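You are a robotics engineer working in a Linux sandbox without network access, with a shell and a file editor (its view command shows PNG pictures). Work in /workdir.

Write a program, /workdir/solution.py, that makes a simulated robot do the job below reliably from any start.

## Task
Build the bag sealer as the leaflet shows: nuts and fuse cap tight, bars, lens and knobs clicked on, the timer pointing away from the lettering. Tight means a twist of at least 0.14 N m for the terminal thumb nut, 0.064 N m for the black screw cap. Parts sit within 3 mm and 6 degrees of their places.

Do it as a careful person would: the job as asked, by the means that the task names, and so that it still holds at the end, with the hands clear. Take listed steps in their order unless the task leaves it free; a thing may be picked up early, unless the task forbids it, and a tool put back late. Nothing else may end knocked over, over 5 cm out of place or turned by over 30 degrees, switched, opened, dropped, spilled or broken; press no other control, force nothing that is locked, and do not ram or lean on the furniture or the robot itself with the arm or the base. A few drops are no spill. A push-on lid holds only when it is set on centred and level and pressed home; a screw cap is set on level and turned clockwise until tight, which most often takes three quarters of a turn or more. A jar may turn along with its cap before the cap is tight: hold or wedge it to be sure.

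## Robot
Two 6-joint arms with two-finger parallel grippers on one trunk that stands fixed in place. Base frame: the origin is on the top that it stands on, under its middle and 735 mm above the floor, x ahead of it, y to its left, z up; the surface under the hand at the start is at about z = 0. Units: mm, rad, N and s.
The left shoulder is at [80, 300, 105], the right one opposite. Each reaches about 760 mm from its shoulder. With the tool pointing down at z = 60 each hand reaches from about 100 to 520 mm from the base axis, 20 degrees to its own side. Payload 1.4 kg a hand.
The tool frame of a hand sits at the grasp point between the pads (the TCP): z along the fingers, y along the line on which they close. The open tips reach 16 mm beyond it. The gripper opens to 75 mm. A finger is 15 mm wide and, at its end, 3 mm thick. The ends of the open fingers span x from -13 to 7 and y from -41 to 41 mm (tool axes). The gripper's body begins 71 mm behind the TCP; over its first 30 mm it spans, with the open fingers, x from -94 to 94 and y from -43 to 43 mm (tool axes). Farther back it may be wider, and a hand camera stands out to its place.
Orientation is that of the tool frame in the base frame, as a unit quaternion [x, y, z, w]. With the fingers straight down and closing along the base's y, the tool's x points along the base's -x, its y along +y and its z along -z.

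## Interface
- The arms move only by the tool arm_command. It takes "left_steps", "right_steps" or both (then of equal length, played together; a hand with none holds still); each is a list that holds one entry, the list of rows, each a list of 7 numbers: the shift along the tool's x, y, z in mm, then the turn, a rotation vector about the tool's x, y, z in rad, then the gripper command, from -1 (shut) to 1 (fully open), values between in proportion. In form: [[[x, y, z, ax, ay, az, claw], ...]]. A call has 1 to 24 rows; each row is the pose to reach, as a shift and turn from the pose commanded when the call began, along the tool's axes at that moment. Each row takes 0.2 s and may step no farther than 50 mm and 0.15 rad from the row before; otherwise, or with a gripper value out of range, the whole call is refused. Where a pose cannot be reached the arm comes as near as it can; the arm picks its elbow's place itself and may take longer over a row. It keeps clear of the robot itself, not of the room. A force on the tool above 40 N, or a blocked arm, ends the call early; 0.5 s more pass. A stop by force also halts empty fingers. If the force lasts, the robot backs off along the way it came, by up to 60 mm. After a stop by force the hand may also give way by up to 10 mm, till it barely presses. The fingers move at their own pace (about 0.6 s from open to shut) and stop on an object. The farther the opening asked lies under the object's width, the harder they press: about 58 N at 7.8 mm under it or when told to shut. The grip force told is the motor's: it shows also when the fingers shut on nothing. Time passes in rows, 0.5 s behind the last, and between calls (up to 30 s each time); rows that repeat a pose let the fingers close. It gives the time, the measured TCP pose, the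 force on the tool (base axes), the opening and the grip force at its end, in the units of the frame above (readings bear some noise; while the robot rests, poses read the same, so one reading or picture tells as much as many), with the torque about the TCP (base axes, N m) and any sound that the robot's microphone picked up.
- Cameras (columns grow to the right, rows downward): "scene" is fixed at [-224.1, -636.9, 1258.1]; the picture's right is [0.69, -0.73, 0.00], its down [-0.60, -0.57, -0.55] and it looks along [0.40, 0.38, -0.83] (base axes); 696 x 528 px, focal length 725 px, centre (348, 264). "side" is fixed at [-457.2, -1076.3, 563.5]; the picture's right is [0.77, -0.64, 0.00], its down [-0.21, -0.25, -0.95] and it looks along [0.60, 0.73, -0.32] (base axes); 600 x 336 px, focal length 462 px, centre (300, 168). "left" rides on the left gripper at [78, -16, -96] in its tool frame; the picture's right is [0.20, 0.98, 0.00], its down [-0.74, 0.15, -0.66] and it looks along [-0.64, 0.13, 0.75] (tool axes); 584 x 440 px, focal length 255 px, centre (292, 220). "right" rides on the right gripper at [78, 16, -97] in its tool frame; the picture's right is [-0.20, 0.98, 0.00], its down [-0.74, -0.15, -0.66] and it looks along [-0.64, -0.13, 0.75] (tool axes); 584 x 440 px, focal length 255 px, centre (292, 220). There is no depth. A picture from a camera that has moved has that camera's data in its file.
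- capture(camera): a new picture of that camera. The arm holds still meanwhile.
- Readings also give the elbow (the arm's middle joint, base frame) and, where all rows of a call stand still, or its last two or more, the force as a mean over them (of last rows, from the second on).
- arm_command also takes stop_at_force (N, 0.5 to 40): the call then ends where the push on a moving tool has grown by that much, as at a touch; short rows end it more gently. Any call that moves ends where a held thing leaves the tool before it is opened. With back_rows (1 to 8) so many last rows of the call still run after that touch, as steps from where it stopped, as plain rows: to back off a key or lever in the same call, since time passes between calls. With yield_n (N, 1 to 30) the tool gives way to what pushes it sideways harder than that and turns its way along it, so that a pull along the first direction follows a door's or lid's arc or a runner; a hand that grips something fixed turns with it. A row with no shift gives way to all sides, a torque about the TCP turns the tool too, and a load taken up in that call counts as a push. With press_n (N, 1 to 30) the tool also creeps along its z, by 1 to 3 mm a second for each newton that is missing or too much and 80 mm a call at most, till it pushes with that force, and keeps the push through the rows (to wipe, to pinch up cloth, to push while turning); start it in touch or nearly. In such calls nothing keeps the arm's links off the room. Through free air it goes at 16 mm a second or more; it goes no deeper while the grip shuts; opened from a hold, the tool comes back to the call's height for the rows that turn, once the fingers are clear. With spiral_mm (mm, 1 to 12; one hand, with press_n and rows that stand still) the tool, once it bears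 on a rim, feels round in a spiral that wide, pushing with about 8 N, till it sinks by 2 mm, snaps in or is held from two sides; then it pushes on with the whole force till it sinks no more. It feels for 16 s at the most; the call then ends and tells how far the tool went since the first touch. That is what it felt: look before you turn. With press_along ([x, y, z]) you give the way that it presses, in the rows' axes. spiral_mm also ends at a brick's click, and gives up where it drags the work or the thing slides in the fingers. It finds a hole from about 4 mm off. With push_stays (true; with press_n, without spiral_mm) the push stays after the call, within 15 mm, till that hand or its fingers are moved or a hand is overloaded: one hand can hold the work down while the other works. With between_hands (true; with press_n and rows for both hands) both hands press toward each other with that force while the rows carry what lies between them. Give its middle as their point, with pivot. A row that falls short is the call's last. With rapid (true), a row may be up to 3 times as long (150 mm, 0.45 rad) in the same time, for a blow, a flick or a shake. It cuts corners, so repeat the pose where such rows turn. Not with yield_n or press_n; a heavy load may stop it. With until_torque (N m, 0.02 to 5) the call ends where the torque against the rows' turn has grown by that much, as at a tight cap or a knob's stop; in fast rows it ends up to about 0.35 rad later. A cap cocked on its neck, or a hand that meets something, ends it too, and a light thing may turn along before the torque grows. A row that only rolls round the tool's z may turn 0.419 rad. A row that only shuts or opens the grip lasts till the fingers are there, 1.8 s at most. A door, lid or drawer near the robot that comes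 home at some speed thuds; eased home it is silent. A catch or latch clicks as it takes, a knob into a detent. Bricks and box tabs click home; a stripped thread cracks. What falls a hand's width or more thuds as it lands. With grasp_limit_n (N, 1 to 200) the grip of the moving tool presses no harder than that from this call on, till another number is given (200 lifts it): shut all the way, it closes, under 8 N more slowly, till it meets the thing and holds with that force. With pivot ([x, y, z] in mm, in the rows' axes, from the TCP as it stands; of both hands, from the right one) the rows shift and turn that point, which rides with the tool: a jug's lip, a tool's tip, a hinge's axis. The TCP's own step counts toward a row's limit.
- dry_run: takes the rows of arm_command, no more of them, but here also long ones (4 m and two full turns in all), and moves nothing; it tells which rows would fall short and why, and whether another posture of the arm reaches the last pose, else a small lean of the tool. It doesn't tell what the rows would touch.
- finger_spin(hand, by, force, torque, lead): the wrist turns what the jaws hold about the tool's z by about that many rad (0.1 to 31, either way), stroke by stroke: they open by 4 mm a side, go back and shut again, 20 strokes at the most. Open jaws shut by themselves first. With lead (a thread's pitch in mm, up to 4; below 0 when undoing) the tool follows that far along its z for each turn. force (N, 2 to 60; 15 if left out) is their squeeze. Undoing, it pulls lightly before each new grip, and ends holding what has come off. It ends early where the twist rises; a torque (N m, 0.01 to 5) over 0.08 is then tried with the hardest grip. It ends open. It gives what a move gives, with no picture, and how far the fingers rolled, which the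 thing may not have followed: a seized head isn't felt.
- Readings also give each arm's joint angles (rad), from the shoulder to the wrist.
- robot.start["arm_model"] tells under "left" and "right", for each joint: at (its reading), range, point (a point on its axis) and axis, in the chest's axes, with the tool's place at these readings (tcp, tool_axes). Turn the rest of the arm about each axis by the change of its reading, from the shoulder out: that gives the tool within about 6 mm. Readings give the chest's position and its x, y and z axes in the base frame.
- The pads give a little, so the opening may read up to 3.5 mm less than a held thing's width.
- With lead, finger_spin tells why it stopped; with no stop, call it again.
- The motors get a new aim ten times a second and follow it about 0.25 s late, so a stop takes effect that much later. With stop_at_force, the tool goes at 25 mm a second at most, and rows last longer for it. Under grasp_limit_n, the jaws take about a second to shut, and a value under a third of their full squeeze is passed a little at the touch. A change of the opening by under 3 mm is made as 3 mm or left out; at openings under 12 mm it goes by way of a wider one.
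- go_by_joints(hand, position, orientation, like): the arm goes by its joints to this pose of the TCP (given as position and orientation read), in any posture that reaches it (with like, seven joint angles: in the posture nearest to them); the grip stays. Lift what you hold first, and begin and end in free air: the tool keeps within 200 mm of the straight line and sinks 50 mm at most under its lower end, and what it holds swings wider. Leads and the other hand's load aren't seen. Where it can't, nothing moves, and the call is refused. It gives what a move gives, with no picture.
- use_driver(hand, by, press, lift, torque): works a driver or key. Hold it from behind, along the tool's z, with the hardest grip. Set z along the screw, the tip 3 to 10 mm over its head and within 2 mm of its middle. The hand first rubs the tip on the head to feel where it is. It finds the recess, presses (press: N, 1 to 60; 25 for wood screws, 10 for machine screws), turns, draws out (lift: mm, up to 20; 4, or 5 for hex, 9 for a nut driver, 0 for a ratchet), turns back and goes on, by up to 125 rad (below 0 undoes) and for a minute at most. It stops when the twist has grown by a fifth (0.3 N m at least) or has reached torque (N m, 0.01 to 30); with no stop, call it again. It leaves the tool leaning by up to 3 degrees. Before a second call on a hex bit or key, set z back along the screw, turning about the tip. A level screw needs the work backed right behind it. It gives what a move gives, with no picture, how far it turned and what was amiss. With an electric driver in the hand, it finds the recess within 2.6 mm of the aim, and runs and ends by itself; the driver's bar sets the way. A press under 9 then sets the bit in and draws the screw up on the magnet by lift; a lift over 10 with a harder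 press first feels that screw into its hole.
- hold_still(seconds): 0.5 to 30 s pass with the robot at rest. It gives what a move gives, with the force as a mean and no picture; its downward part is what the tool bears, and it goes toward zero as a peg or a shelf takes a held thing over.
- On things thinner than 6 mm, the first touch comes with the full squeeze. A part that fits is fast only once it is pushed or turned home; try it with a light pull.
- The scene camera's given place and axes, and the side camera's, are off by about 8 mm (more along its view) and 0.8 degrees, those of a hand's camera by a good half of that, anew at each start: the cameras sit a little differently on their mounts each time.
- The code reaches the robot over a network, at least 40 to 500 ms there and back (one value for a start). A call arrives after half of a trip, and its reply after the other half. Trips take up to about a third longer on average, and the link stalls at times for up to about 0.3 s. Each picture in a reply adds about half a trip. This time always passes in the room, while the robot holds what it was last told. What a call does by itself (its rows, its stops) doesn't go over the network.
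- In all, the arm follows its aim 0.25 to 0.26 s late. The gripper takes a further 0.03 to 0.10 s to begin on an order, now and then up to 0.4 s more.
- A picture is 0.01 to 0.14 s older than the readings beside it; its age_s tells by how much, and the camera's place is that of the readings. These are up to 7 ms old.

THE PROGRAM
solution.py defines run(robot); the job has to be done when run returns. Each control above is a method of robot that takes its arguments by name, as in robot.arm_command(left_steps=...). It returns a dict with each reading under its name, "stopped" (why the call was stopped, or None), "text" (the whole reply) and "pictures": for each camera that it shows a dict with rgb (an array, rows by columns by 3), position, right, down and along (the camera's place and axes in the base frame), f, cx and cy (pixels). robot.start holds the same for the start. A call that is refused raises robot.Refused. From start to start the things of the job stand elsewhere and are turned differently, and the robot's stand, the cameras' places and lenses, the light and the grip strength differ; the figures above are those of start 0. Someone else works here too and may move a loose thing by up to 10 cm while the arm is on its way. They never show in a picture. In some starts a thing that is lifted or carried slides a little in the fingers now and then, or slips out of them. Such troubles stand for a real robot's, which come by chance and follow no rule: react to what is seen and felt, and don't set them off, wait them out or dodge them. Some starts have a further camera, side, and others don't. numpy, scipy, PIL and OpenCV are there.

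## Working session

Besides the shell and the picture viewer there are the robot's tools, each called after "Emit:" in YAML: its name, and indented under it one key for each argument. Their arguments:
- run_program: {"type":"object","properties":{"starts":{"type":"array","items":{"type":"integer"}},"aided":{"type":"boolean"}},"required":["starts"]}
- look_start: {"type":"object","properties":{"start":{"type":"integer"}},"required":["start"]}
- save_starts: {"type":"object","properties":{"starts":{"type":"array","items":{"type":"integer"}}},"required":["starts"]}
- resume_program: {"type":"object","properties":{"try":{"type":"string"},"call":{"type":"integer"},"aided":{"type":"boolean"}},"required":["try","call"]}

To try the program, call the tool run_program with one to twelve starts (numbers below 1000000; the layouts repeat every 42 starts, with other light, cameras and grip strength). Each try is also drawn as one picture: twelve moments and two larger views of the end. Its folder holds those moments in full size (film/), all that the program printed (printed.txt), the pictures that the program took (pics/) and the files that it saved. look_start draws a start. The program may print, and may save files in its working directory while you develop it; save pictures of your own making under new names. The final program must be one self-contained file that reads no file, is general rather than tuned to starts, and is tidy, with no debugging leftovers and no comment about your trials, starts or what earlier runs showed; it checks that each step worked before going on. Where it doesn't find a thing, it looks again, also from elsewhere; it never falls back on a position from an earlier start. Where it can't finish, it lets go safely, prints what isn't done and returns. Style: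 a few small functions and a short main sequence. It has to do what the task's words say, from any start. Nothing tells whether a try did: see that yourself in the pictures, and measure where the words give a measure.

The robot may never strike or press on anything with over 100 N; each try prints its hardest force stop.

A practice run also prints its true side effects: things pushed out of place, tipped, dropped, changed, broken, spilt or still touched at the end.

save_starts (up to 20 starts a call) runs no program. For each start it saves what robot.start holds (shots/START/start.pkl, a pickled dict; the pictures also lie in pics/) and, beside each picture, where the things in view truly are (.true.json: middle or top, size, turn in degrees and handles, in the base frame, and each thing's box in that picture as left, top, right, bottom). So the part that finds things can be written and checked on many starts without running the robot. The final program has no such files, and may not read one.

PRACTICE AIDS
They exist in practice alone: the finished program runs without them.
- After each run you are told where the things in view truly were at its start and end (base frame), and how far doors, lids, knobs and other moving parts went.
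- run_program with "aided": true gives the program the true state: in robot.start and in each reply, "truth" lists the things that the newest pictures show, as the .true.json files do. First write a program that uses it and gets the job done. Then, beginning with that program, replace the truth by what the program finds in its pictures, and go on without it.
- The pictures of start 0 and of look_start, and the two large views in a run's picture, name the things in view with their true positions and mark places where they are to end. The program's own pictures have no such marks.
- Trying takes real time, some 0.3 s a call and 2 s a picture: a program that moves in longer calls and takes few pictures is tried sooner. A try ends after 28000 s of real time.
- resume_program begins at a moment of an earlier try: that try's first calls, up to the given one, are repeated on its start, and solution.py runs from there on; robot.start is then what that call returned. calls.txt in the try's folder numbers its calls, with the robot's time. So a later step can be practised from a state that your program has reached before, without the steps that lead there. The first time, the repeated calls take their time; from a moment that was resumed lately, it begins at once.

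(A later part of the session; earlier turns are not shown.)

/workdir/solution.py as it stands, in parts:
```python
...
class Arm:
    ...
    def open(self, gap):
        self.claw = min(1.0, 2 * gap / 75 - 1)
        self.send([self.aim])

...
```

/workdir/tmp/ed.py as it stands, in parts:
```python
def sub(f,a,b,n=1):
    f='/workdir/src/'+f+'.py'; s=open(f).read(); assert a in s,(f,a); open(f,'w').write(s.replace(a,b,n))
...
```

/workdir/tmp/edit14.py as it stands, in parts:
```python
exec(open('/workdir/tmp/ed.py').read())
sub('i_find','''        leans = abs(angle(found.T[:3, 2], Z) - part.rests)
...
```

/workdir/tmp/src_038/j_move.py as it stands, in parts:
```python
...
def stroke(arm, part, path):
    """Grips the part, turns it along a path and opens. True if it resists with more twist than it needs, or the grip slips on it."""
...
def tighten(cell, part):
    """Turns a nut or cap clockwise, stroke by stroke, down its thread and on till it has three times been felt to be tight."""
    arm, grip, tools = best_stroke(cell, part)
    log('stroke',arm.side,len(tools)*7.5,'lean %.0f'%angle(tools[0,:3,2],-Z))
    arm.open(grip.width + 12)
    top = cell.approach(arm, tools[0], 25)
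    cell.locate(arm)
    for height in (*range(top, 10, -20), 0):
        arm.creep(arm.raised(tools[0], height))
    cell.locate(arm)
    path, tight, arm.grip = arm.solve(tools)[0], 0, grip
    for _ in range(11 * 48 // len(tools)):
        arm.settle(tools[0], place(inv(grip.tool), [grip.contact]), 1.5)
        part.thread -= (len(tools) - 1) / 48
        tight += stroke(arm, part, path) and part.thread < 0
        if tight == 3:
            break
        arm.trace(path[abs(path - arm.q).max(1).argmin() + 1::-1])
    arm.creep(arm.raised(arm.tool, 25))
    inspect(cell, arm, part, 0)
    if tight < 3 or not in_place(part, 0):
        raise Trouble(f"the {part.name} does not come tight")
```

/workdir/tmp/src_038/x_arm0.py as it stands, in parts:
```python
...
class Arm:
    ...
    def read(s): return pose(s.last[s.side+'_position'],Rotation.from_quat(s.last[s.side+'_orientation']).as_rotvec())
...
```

```bash
cd /workdir && sed -n 1,130p src/g_plan.py && for d in runs/038_start*; do echo $d; grep -E "^ *[0-9.]* *(stroke|==) ?" $d/log.txt | grep -E "stroke|nut|cap" | awk '{ if ($0 ~ /torque/) { for(i=1;i<=NF;i++) if ($i=="torque") printf "%s ", $(i+3) ; } else printf "\n   %s: ", $0 }'; echo; done | cut -c1-260 | head -120
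```

```text
# ---------------------------------------------------------------- the parts, how each may be held, and where it goes

class Thing:
    def __init__(self, name, shape, T=None, outline=None):
        self.name, self.shape, self.T, self.outline = name, shape, T, outline or shape


@dataclass
class Grip:
    """A point of a part between the pads, the hand's pose on the part, and the part's width there."""
    contact: np.ndarray
    tool: np.ndarray
    width: float
    cost: float
    final: bool


# the tilts at which a part may lie, where these are not 0, 90 and 180 degrees
RESTS = {"insulator": (0, 90), "strip": (0,), "cover": (0, 106, 180), "bar": (0, 98), "spring": (0, 90), "fuse": (0, 90),
         "pin": (90, 180), "knob": (0, 66, 180)}
# how far over its seat a part is surely guided, so that it may drop or be pushed the rest of the way
GUIDED = {"cover": 5, "spring": 10, "fuse": 11, "cap": 13, "pin": 6}
RIMS = {"cap": 9.5, "lens": 6.4, "timer": 7}
# how far beyond the TCP the pads may take hold, and the cost of each
INSETS = {7: 0, 11: 0.3, 13: 1.5}
TILTS = np.arange(-180, 180, 7.5)
TO_CAMERA = unit(np.array([78, 0, -105]))


class Part(Thing):
    """
    seat: its place on its base. depth: how far above that it first meets the base. stop: how far above it the
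    sliding ends. turns: its symmetry about z. holds: (x, z, width) of the places to grip it by; those with a
    turn of the hand added serve only to lay it down anew. push: the most force that it takes to get it home.
    twist: the torque that makes it tight. thread: the least number of turns that this takes.
    """

    def __init__(self, name, base, seat, depth, stop, turns, holds, squeeze, push=0, twist=0.0, thread=0):
        super().__init__(name, SHAPES[name], outline=Shape(SHAPES[name].solids[:{"pin": 1, "lever": 2}.get(name)]))
        self.base, self.seat, self.depth, self.stop = base, seat, depth, stop
        self.squeeze, self.push, self.clicks, self.twist, self.thread = squeeze, push, push > 20, twist, thread
        self.points = self.shape.sample(5)
        self.middle = (self.shape.points.min(0) + self.shape.points.max(0)) / 2
        self.tip, self.loose = self.shape.points[:, 2].min(), stop * bool(twist)
        self.round = np.ptp(self.shape.points[:, 0]) < 90
        self.symmetries = turn(Z, np.arange(turns) * 360 / turns)
        self.rests = RESTS.get(name, (0, 90, 180))
        self.perches = {"lever": (13, 0), "strip": (9, 0)}.get(name, (0,))
        self.guided, self.sure = GUIDED.get(name, stop + 2.6), 0.33 if name == "fuse" else 0.45
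        self.steady = self.handled = self.suspect = self.done = False
        self.rolls, self.tries = name in ("insulator", "cover", "lever"), 0
        self.hinged, self.sharp = name == "lever", 0.25 if name == "spring" else 1.0
        self.care = (0.3 if self.hinged else 1, 1)
        self.grips, self.dislike, self.missed = [], np.zeros((2, 1)), []
        spins = [0] if turns > 1 else range(0, 360, 15 if self.round else 180)
        for (x, z, width, *spare), spin, (inset, extra) in itertools.product(holds, spins, INSETS.items()):
            tools = at(x, 0, z) @ turn(Z, spin) @ (*spare, np.eye(4))[0] @ turn(Y, TILTS + 180) @ at(1, 0, -inset)
            end_on = abs(tools[:, 2, :3] @ TO_CAMERA)
            blind = (end_on < 0.45) * (name in RIMS) + (end_on > 0.89) * (name == "pin")
            costs = 0.06 * abs(x - holds[0][0]) + (1.25 if spare else 0.1 * abs(z - holds[0][1])) + extra + 8 * blind
            costs[(abs(TILTS) > 90) & (name == "cover") & (not spare)] = np.inf
            self.grips += [Grip(np.array([x, 0, z]), tool, width, cost, not spare) for tool, cost in zip(tools, costs)]

    @property
    def goal(self):
        return self.base.T @ self.seat

    def shun(self, arm, tried):
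        """Makes an arm and a grip that have been tried, and the grips like it, less welcome."""
        self.dislike[int(arm.side == "right")] += 0.5
        for grip in self.grips:
            grip.cost += 2.5 * (angle(grip.tool[:3, 2], tried.tool[:3, 2]) < 10)

    def forget(self):
        """Gives up the pose, and makes its spot less believable."""
        self.missed.append(place(self.T, self.middle))
        self.T = None

    def ends(self, z):
        """The points at this height that have to be in place: one for a round part, else two."""
        return np.array([(0, 0, z)] if self.round else [(k * (30 if self.hinged else 60), 0, z) for k in SIDES])


def parts(body):
    """The parts in the leaflet's order."""
    along = lambda z, width, *xs: [(x, z, width) for x in xs]
    lever = Part("lever", body, HINGE @ turn(Y, -9.5), 25, 16, 1, [*along(3.5, 25.4, 60, 40, 85), (70, 2.3, 16.4, ACROSS)], 58)
    return [Part("insulator", body, SEAL, 6.4, 0, 2, [*along(10.5, 14, 0, -22, 22), (0, 8, 15.7, ACROSS)], 45),
            Part("strip", body, SEAL @ at(0, 0, 15.7), 16.5, 8, 2, [*along(0.8, 6, 0, -25, 25), (-82, 2.2, 15.4)], 15),
            *(Part("nut", body, SEAL @ at(82 * k, 0, 19.3), 12.9, 6, 24, [(0, 10, 20.7), (0, 6, 20.7)], 50, twist=0.14, thread=6) for k in SIDES),
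            Part("cover", body, SEAL, 16.8, 0, 2, [*along(13.5, 19, 0, -20, 20), (0, 10, 19.3, ACROSS), (0, 2, 30.4, np.eye(4))], 15),
            *(Part("bar", body, SEAL @ at(0, 18.8 * k, 1.4), 9.8, 5, 2, [(0, 25, 9.4), (0, 23, 25.4, turn(Z, 90))], 58, 38) for k in (1, -1)),
            Part("spring", body, SPRING_PEG, 17.7, 0, 24, [(0, 31, 17), (0, 36, 17)], 15),
            Part("fuse", body, HOLDER, 19.2, 4, 24, [(0, 27, 6)], 15),
            Part("timer", body, DIAL @ at(0, 0, 1.8), 10.8, 5, 1, [(0, 11, 28)], 58, 38),
            Part("lens", body, LAMP, 8.8, 3.5, 24, [(0, 9, 15.5)], 40, 38),
            Part("cap", body, HOLDER @ at(0, 0, 5.2), 27, 6, 24, [(0, 20, 23), (0, 15, 29.7, ACROSS)], 35, twist=0.064, thread=2),
            lever,
            Part("pin", body, HINGE @ at(0, -19.6) @ ACROSS, 45.3, 0, 24, [(0, 11, 17.4), (0, -12, 5.4, np.eye(4))], 58, 10),
            Part("knob", lever, at(262, 0, 10.5), 12, 6, 24, [(0, 26, 39)], 58, 38)]


# ---------------------------------------------------------------- free room

BULK = Shape([*(box((-94, 94), (y, y + 21.5), (-101, -71), BLACK) for y in (-43, 0, 21.5)), box((-94, 100), (-55, 55), (-130, -101), BLACK),
              lathe([(30, -225), (62, -190), (62, -145)], BLACK, at(-44), 8)]).sample(14)
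# the wrist's motor, which does not roll with the hand
MOTOR = Shape([lathe([(31, 60), (31, 90)], BLACK, at(-44, 0, -166) @ turn(Y, -90), 12)]).sample(14)
# balls that stand for the left hand and its camera where it comes near an arm: x, y, z and radius
HAND = np.array([(77, -17, -115, 16), (-45, 0, -118, 64), *((x, k * y, z, radius) for k in SIDES
                                                           for x, y, z, radius in ((-2, 13, 6, 11), (-1, 30, -52, 7), (-72, 26, -55, 16)))])


@functools.cache
def finger_points(gap):
    return fingers(gap).sample(3.5)


class Ground:
    """The heights of the things on the table, in cells of 1 mm."""
    corner, size = np.array([-150, -750]), np.array([950, 1550])

    def __init__(self, things):
        self.grown = {0: np.zeros(self.size, np.float32)}
        for thing in things:
            for solid in thing.shape.solids:
                ends = place(thing.T, solid.points)[:, :2] - self.corner
                (x0, y0), (x1, y1) = np.clip([ends.min(0) - 1, ends.max(0) + 2], 0, self.size).astype(int)
runs/038_start129

   == nut t 347.0 cpu 125: 
   stroke left 180.0 lean 22: 0.06] 0.1] 0.08] 0.06] 0.09] 0.07] 0.09] 0.09] 0.03] 0.07] 0.07] 0.07] 0.23] 0.25] 0.32] 0.34] 0.34] 
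   == nut t 682.6 cpu 132: 
   stroke right 180.0 lean 15: 0.09] 0.08] 0.07] 0.06] 0.08] 0.08] 0.08] 0.1] 0.09] 0.1] 0.09] 0.1] 0.45] 0.47] 0.49] 
   == cap t 1986.3 cpu 278: 
   stroke left 180.0 lean 7: 0.08] 0.06] 0.06] 0.09] 0.38] 0.4] 0.41] 
runs/038_start141

   == nut t 319.3 cpu 111: 
   stroke right 180.0 lean 30: 0.05] 0.09] 0.07] 0.09] 0.05] 0.11] 0.11] 0.12] 0.05] 0.05] 0.05] 0.06] 0.48] 0.39] 0.33] 
   == nut t 616.5 cpu 118: 
   stroke right 180.0 lean 15: 0.07] 0.07] 0.06] 0.11] 0.07] 0.11] 0.09] 0.12] 0.07] 0.1] 0.09] 0.11] 0.48] 0.49] 0.55] 
   == cap t 1628.1 cpu 196: 
   stroke right 180.0 lean 7: 0.09] 0.06] 0.08] 0.07] 0.39] 0.39] 0.38] 
runs/038_start142

   == nut t 353.9 cpu 129: 
   stroke left 180.0 lean 23: 0.06] 0.06] 0.11] 0.11] 0.09] 0.09] 0.1] 0.12] 0.13] 0.11] 0.1] 0.04] 0.41] 0.46] 0.48] 
   == nut t 886.9 cpu 188: 
   stroke right 180.0 lean 0: 0.04] 0.06] 0.05] 0.01] 0.09] 0.1] 0.1] 0.09] 0.08] 0.07] 0.07] 0.09] 0.5] 0.57] 0.59] 
   == cap t 1886.9 cpu 239: 
   stroke left 180.0 lean 0: 0.1] 0.04] 0.1] 0.06] 0.3] 0.29] 0.35] 
   stroke left 180.0 lean 0: 0.33] 0.31] 0.02] 
runs/038_start143

   == nut t 435.0 cpu 132: 
   stroke left 180.0 lean 23: 0.1] 0.09] 0.09] 0.08] 0.07] 0.09] 0.13] 0.14] 0.08] 0.08] 0.09] 0.1] 0.32] 0.23] 0.2] 0.23] 0.3] 0.31] 
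   == nut t 792.7 cpu 140: 
   stroke right 180.0 lean 0: 0.09] 0.09] 0.09] 0.1] 0.07] 0.05] 0.1] 0.1] 0.08] 0.12] 0.07] 0.06] 0.33] 0.33] -0.08] 
   == cap t 1671.6 cpu 190: 
   stroke left 180.0 lean 23: 0.13] 0.1] 0.08] 0.09] 0.26] 0.27] 0.29] 
runs/038_start144

   == nut t 293.2 cpu 113: 
   stroke left 180.0 lean 23: 0.09] 0.08] 0.08] 0.07] 0.11] 0.1] 0.11] 0.09] 0.1] 0.12] 0.13] 0.12] 0.35] 0.39] 0.08] 
   == nut t 592.8 cpu 120: 
   stroke right 180.0 lean 7: 0.09] 0.13] 0.11] 0.09] 0.06] 0.11] 0.09] 0.11] 0.11] 0.11] 0.14] 0.1] 0.6] 0.46] 0.4] 
   == cap t 1446.9 cpu 167: 
   stroke left 180.0 lean 0: 0.08] 0.1] 0.06] 0.13] 0.47] 0.57] 0.45] 
runs/038_start145

   == nut t 341.4 cpu 130: 
   stroke left 180.0 lean 8: 0.09] 0.06] 0.09] 0.11] 0.07] 0.07] 0.07] 0.11] 0.08] 0.06] 0.09] 0.06] 0.28] 0.36] 0.37] 
   == nut t 682.6 cpu 138: 
   stroke right 180.0 lean 0: 0.07] 0.09] 0.05] 0.06] 0.09] 0.13] 0.13] 0.08] 0.09] 0.09] 0.09] 0.11] 0.54] 0.51] 0.45] 
   == cap t 1868.3 cpu 221: 
   stroke left 180.0 lean 8: 0.06] 0.08] 0.09] 0.07] 0.26] 0.24] 0.26] 
runs/038_start146

   == nut t 365.0 cpu 132: 
   stroke right 180.0 lean 0: 0.08] 0.06] 0.08] 0.06] 0.09] 0.09] 0.1] 0.06] 0.07] 0.07] 0.07] 0.06] 0.28] 0.25] 0.29] 0.32] 
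   == nut t 709.3 cpu 141: 
   stroke right 180.0 lean 7: 0.09] 0.06] 0.11] 0.09] 0.09] 0.06] 0.08] 0.06] 0.09] 0.08] 0.07] 0.08] 0.47] 0.54] 0.49] 
   == cap t 1611.5 cpu 193: 
   stroke right 180.0 lean 22: 0.09] 0.06] 0.06] 0.06] 0.53] 0.63] 0.51] 
runs/038_start147

   == nut t 290.3 cpu 116: 
   stroke left 180.0 lean 23: 0.02] 0.07] 0.09] 0.02] 0.06] 0.04] 0.11] 0.06] 0.09] 0.08] 0.07] 0.09] 0.27] 0.29] 0.22] 0.13] 0.25] 0.21] 0.29] 
   == nut t 614.8 cpu 122: 
   stroke right 180.0 lean 30: 0.09] 0.12] 0.09] 0.08] 0.1] 0.1] 0.1] 0.08] 0.11] 0.11] 0.05] 0.06] 0.23] 0.36] 0.37] 0.38] 
   == cap t 2185.5 cpu 340: 
   stroke left 180.0 lean 8: 0.04] 0.1] 0.11] 0.09] 0.32] 0.33] 0.32] 
runs/038_start148

   == nut t 296.0 cpu 116: 
   stroke right 180.0 lean 0: 0.08] 0.1] 0.1] 0.1] 0.06] 0.09] 0.09] 0.04] 0.1] 0.07] 0.07] 0.11] 0.29] 0.33] 0.4] 
   == nut t 607.7 cpu 125: 
   stroke left 180.0 lean 23: 0.07] 0.1] 0.05] 0.09] 0.09] 0.07] 0.08] 0.07] 0.08] 0.1] 0.05] 0.08] 0.51] 0.51] 0.51] 
   == cap t 1284.1 cpu 166: 
   stroke right 180.0 lean 7: 0.06] 0.08] 0.1] 0.1] 0.41] 0.37] 0.44] 
runs/038_start149

   == nut t 268.6 cpu 112: 
   stroke left 180.0 lean 0: 0.1] 0.05] 0.06] 0.08] 0.07] 0.06] 0.07] 0.11] 0.08] 0.07] 0.08] 0.04] 0.31] 0.26] 0.23] 0.2] 0.22] 0.25] 0.3] 
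   == nut t 624.5 cpu 119: 
   stroke right 180.0 lean 7: 0.08] 0.11] 0.09] 0.06] 0.12] 0.11] 0.09] 0.07] 0.11] 0.09] 0.07] 0.08] 0.48] 0.52] 0.49] 
   == cap t 1547.6 cpu 168: 
   stroke left 180.0 lean 0: 0.04] 0.07] 0.06] 0.09] 0.34] 0.31] 0.33] 
runs/038_start151

   == nut t 277.7 cpu 156: 
   stroke left 180.0 lean 23: 0.07] 0.09] 0.09] 0.08] 0.07] 0.12] 0.06] 0.11] 0.06] 0.09] 0.09] 0.1] 0.53] 0.21] 0.23] 0.24] 0.3] 0.3] 
   == nut t 595.1 cpu 164: 
   stroke right 180.0 lean 0: 0.09] 0.1] 0.09] 0.06] 0.09] 0.09] 0.08] 0.07] 0.06] 0.04] 0.03] 0.04] 0.49] 0.54] 0.6] 
   == cap t 2084.5 cpu 520: 
   stroke left 180.0 lean 8: 0.07] 0.09] 0.09] 0.13] 0.46] 0.43] -0.02] 
runs/038_start155

   == nut t 268.0 cpu 168: 
   stroke left 180.0 lean 0: 0.12] 0.11] 0.07] 0.1] 0.09] 0.1] 0.13] 0.15] 0.07] 0.1] 0.12] 0.09] 0.43] 0.5] 0.57] 
   == nut t 565.0 cpu 176: 
   stroke right 180.0 lean 0: 0.11] 0.08] 0.09] 0.09] 0.08] 0.06] 0.08] 0.06] 0.07] 0.06] 0.1] 0.08] 0.49] 0.27] 0.23] 0.27] 
   == cap t 1719.6 cpu 294: 
   stroke left 180.0 lean 0: 0.09] 0.11] 0.09] 0.14] 0.3] 0.29] 0.3] 
```

```bash
cd /workdir; grep -h "stroke" runs/038_start142/log.txt | cut -c1-200 | head -60
```

```text
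stroke left 180.0 lean 23
  stroke False gap 19.5 54.9 torque [0.17, -0.04, 0.06] F [-5.3, 2.3, 0.8] lag [ -6.7  25.  -13.4  18.2 -28.9 -50.9] t 651.7
  stroke False gap 19.9 55.3 torque [0.17, 0.09, 0.06] F [-4.5, 3.1, -0.1] lag [ -7.2  25.7 -20.1  24.3 -30.4 -48.5] t 668.1
  stroke False gap 19.5 54.6 torque [0.1, -0.04, 0.11] F [-4.8, 2.2, -0.1] lag [ -6.4  24.  -15.7  18.1 -33.2 -49.6] t 686.4
  stroke False gap 19.5 55.3 torque [0.16, -0.09, 0.11] F [-5.8, 1.8, 0.2] lag [ -7.1  21.3 -13.8  17.6 -29.5 -47.5] t 702.7
  stroke False gap 19.5 55.1 torque [0.17, 0.03, 0.09] F [-5.1, 1.4, -0.2] lag [ -5.6  24.1 -17.3  21.5 -26.2 -48.1] t 719.0
  stroke False gap 19.9 55.2 torque [0.17, 0.03, 0.09] F [-5.2, 2.5, -0.2] lag [ -9.6  21.7 -14.1  16.6 -26.1 -32.1] t 735.8
  stroke False gap 19.5 55.2 torque [0.14, -0.1, 0.1] F [-6.0, 1.3, 0.0] lag [ -8.3  21.2 -14.   18.2 -29.4 -47.1] t 752.1
  stroke False gap 19.5 54.9 torque [0.16, -0.03, 0.12] F [-6.1, 2.0, 0.0] lag [ -7.8  19.  -12.1  15.7 -28.  -46.2] t 768.4
  stroke False gap 19.9 55.5 torque [0.14, -0.02, 0.13] F [-5.0, 2.1, 0.2] lag [ -8.6  22.8 -15.6  18.8 -27.1 -44.8] t 784.7
  stroke False gap 19.9 55.1 torque [0.18, -0.02, 0.11] F [-4.9, 2.1, -0.6] lag [ -8.5  22.  -14.6  18.  -31.6 -46.1] t 801.1
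  stroke False gap 19.5 54.7 torque [0.18, -0.08, 0.1] F [-5.4, 2.0, -0.4] lag [ -9.   22.5 -16.7  21.3 -31.9 -52.5] t 817.5
  stroke False gap 19.5 55.6 torque [0.15, 0.01, 0.04] F [-5.7, 1.6, 0.0] lag [ -6.7  18.4 -10.9  11.7 -27.3 -31.5] t 833.9
  stroke True gap 19.9 54.5 torque [0.03, -0.2, 0.41] F [-7.5, 1.8, 0.4] lag [ -7.6  18.8 -12.7  20.  -23.1 -64.6] t 850.5
  stroke True gap 19.9 54.8 torque [0.02, -0.24, 0.46] F [-7.8, 2.6, -0.2] lag [ -6.8  21.8 -17.1  28.7 -21.2 -84.2] t 866.9
  stroke True gap 19.9 55.3 torque [0.01, -0.2, 0.48] F [-6.1, 2.0, -0.6] lag [ -5.2  18.4 -13.   24.8 -17.8 -85. ] t 883.1
stroke right 180.0 lean 0
  stroke False gap 19.5 55.1 torque [0.07, -0.1, 0.04] F [4.5, 3.1, 4.5] lag [ -7.1 -17.3  25.6 -10.2   0.8  44. ] t 979.9
  stroke False gap 19.9 55.0 torque [-0.01, 0.11, 0.06] F [6.6, 4.5, 1.4] lag [ -2.6 -20.4  17.8   0.1   3.6  44.5] t 998.6
  stroke False gap 19.9 55.1 torque [0.03, -0.22, 0.05] F [4.3, 4.0, 4.0] lag [ -7.3 -20.1  24.8  -9.4   0.4  43.9] t 1015.3
  stroke False gap 19.5 55.0 torque [0.05, -0.05, 0.01] F [5.4, 2.8, 4.1] lag [ -5.6 -17.6  21.   -4.7  -2.   39.3] t 1032.0
  stroke False gap 19.5 55.3 torque [0.14, -0.17, 0.09] F [4.5, 2.8, 3.7] lag [ -4.8 -16.7  19.3  -0.9   1.3  44.4] t 1050.6
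  stroke False gap 19.9 55.5 torque [0.22, -0.19, 0.1] F [4.6, 4.1, 2.7] lag [ -5.8 -22.2  26.  -11.5   0.2  33.1] t 1065.5
  stroke False gap 19.9 55.3 torque [0.01, -0.05, 0.1] F [5.0, 3.7, 3.6] lag [ -7.5 -18.7  23.2  -7.8  -0.7  41.6] t 1084.2
  stroke False gap 19.5 54.7 torque [-0.04, -0.04, 0.09] F [4.0, 3.3, 3.4] lag [ -6.3 -14.8  17.5  -4.3   0.6  26.7] t 1101.2
  stroke False gap 19.5 54.6 torque [-0.11, -0.11, 0.08] F [5.0, 5.2, 4.0] lag [ -5.5 -14.   21.2  -4.3   0.   43.6] t 1118.0
  stroke False gap 19.9 55.0 torque [0.09, 0.01, 0.07] F [5.8, 4.3, 4.1] lag [ -5.7 -19.2  20.4  -4.4  -0.6  43.4] t 1136.6
  stroke False gap 19.5 55.1 torque [0.02, -0.1, 0.07] F [4.4, 3.2, 2.6] lag [ -6.8 -19.7  21.4  -4.9  -0.8  42.3] t 1153.4
  stroke False gap 19.5 54.8 torque [0.07, -0.17, 0.09] F [5.2, 3.8, 4.6] lag [ -5.3 -18.9  25.1 -10.3   0.6  31.8] t 1170.3
  stroke True gap 19.5 55.3 torque [-0.08, 0.02, 0.5] F [6.0, 3.0, 3.5] lag [-10.1 -18.7  21.5   3.7  -3.4  93.2] t 1187.1
  stroke True gap 19.5 54.9 torque [-0.08, -0.06, 0.57] F [5.5, 2.0, 3.0] lag [ -8.4 -18.7  22.3   4.3  -1.8  94.8] t 1203.4
  stroke True gap 19.5 54.9 torque [-0.11, 0.06, 0.59] F [7.2, 4.4, 3.4] lag [ -7.7 -15.8  18.2   6.5  -0.3  85.4] t 1219.7
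stroke left 180.0 lean 0
  stroke False gap 21.8 32.4 torque [-0.04, -0.23, 0.1] F [2.9, -3.7, 1.7] lag [  4.7 -19.4  18.5  -2.2   2.1 -49.4] t 1977.6
  stroke False gap 21.8 31.2 torque [-0.03, -0.05, 0.04] F [4.2, -3.9, 2.0] lag [  8.4 -17.8  21.9  -8.8   0.3 -45.7] t 1994.3
  stroke False gap 21.8 32.0 torque [-0.21, -0.26, 0.1] F [2.8, -4.0, 1.6] lag [  2.6 -17.9  17.3  -0.5   2.3 -44.4] t 2013.1
  stroke False gap 21.8 30.8 torque [-0.08, -0.02, 0.06] F [3.9, -3.9, 2.3] lag [  8.  -17.   17.   -2.7   2.  -46.3] t 2031.9
  stroke True gap 22.2 32.8 torque [-0.07, -0.06, 0.3] F [3.0, -4.1, 2.8] lag [ 11.6 -11.   14.4   5.9   8.5 -74.6] t 2048.5
  stroke True gap 22.2 32.8 torque [-0.03, -0.05, 0.29] F [3.0, -4.2, 3.7] lag [  9.3  -7.7  18.    3.4   6.7 -76.9] t 2064.9
  stroke True gap 22.2 33.1 torque [-0.06, 0.0, 0.35] F [3.1, -3.3, 2.5] lag [  8.1 -14.7  14.8   7.6   6.2 -78. ] t 2083.5
stroke left 180.0 lean 0
  stroke True gap 22.2 32.2 torque [-0.01, -0.08, 0.33] F [1.6, -4.0, 3.5] lag [  7.9 -10.7  20.5   0.    8.2 -77.2] t 2292.8
  stroke True gap 22.2 33.7 torque [0.06, 0.01, 0.31] F [3.0, -4.2, 2.6] lag [ 10.9 -13.9  14.7   3.5   2.  -76.8] t 2309.2
  stroke True gap 0.0 42.3 torque [0.03, -0.03, 0.02] F [0.2, -0.4, 0.5] lag [-0.9 -0.7  0.9 -0.3  1.9 -1. ] t 2329.7
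```

```bash
cd /workdir && python3 - <<'E'
exec(open('/workdir/tmp/ed.py').read())
sub('j_move', '''        tight += stroke(arm, part, path) and part.thread < 0
        if tight == 3:
            break
''', '''        resists = stroke(arm, part, path)
        if part.thread < 0:
            tight, part.squeeze = tight + resists, min(part.squeeze + 4 * (not resists), 60)
        if tight == 3:
            break
''')
E
grep -n -A8 "part.thread -=" src/j_move.py; cat tmp/ed.py; python3 mkfinal.py && grep -n "#" solution.py | cut -c1-200; head -40 solution.py
```

```text
308:        part.thread -= (len(tools) - 1) / 48
309-        resists = stroke(arm, part, path)
310-        if part.thread < 0:
311-            tight, part.squeeze = tight + resists, min(part.squeeze + 4 * (not resists), 60)
312-        if tight == 3:
313-            break
314-        arm.trace(path[abs(path - arm.q).max(1).argmin() + 1::-1])
315-    arm.creep(arm.raised(arm.tool, 25))
316-    inspect(cell, arm, part, 0)
def sub(f,a,b,n=1):
    f='/workdir/src/'+f+'.py'; s=open(f).read(); assert a in s,(f,a); open(f,'w').write(s.replace(a,b,n))
def cut(f,a,b,new):
    """replace from marker a up to (not including) marker b"""
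    f='/workdir/src/'+f+'.py'; s=open(f).read(); i=s.index(a); j=s.index(b,i+1) if b else len(s); open(f,'w').write(s[:i]+new+s[j:])
1935 lines; longest 160
14:# ---------------------------------------------------------------- poses (4 x 4, mm)
74:# ---------------------------------------------------------------- shapes made of convex solids
155:# ---------------------------------------------------------------- kinematics
217:# ---------------------------------------------------------------- colours
220:# darkest tone, lightest tone and tolerance, under a light that shows the table top as TABLE
258:# ---------------------------------------------------------------- fitting shapes to pictures
428:# ---------------------------------------------------------------- the gripper and the things of the job
521:# ---------------------------------------------------------------- calibration of the arms on the things that stand still
536:# ---------------------------------------------------------------- one arm
538:# by how many mrad each motor trails: on its own, and more for each 300 mm at which its joint bears the wrist
762:# ---------------------------------------------------------------- the parts, how each may be held, and where it goes
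779:# the tilts at which a part may lie, where these are not 0, 90 and 180 degrees
782:# how far over its seat a part is surely guided, so that it may drop or be pushed the rest of the way
785:# how far beyond the TCP the pads may take hold, and the cost of each
864:# ---------------------------------------------------------------- free room
868:# the wrist's motor, which does not roll with the hand
870:# balls that stand for the left hand and its camera where it comes near an arm: x, y, z and radius
931:# ---------------------------------------------------------------- choosing grips and ways
1082:# ---------------------------------------------------------------- the work cell
1247:# ---------------------------------------------------------------- finding things
1249:# the order of the search, and the height at which each part shows best from above; 0: by its glitter, not its colour
1544:# ---------------------------------------------------------------- taking a part and laying it down
1619:# ---------------------------------------------------------------- putting a part in its place
1621:# where to try a part, in mm from its seat: along the camera's view, where a picture tells least, and across it
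1791:# ---------------------------------------------------------------- screwing
1793:IDLE_TWIST = 0.11  # N m that the joints' friction may add to the reading
1837:# ---------------------------------------------------------------- the job
"""Builds the bag sealer with two soft arms, guided by the hand cameras."""
import contextlib
import copy
import functools
import itertools
from dataclasses import dataclass

import cv2
import numpy as np
from scipy.linalg import block_diag
from scipy.spatial import ConvexHull
from scipy.spatial.transform import Rotation

# ---------------------------------------------------------------- poses (4 x 4, mm)

X, Y, Z = np.eye(3)
rad = np.radians
norm = np.linalg.norm
inv = np.linalg.inv


def unit(v):
    return v / np.maximum(norm(v, axis=-1, keepdims=True), 1e-9)


def pose(shift=(0, 0, 0), turn=(0, 0, 0)):
    """A pose from a shift and a rotation vector, or many from many."""
    shift, turn = np.broadcast_arrays(shift, np.asarray(turn, float))
    T = np.zeros(shift.shape[:-1] + (4, 4))
    T[..., :3, :3] = Rotation.from_rotvec(turn.reshape(-1, 3).copy()).as_matrix().reshape(turn.shape + (3,))
    T[..., :3, 3], T[..., 3, 3] = shift, 1
    return T


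def at(x=0.0, y=0.0, z=0.0):
    return pose(np.stack(np.broadcast_arrays(x, y, z), -1))


def turn(axis, degrees):
    return pose(turn=np.multiply.outer(rad(degrees), axis))
```

```bash
cd /workdir && rm -rf tmp/src_039 && cp -r src tmp/src_039 && cp solution.py tmp/final_039.py && python3 -c "import solution"
```

```text
(no output)
```

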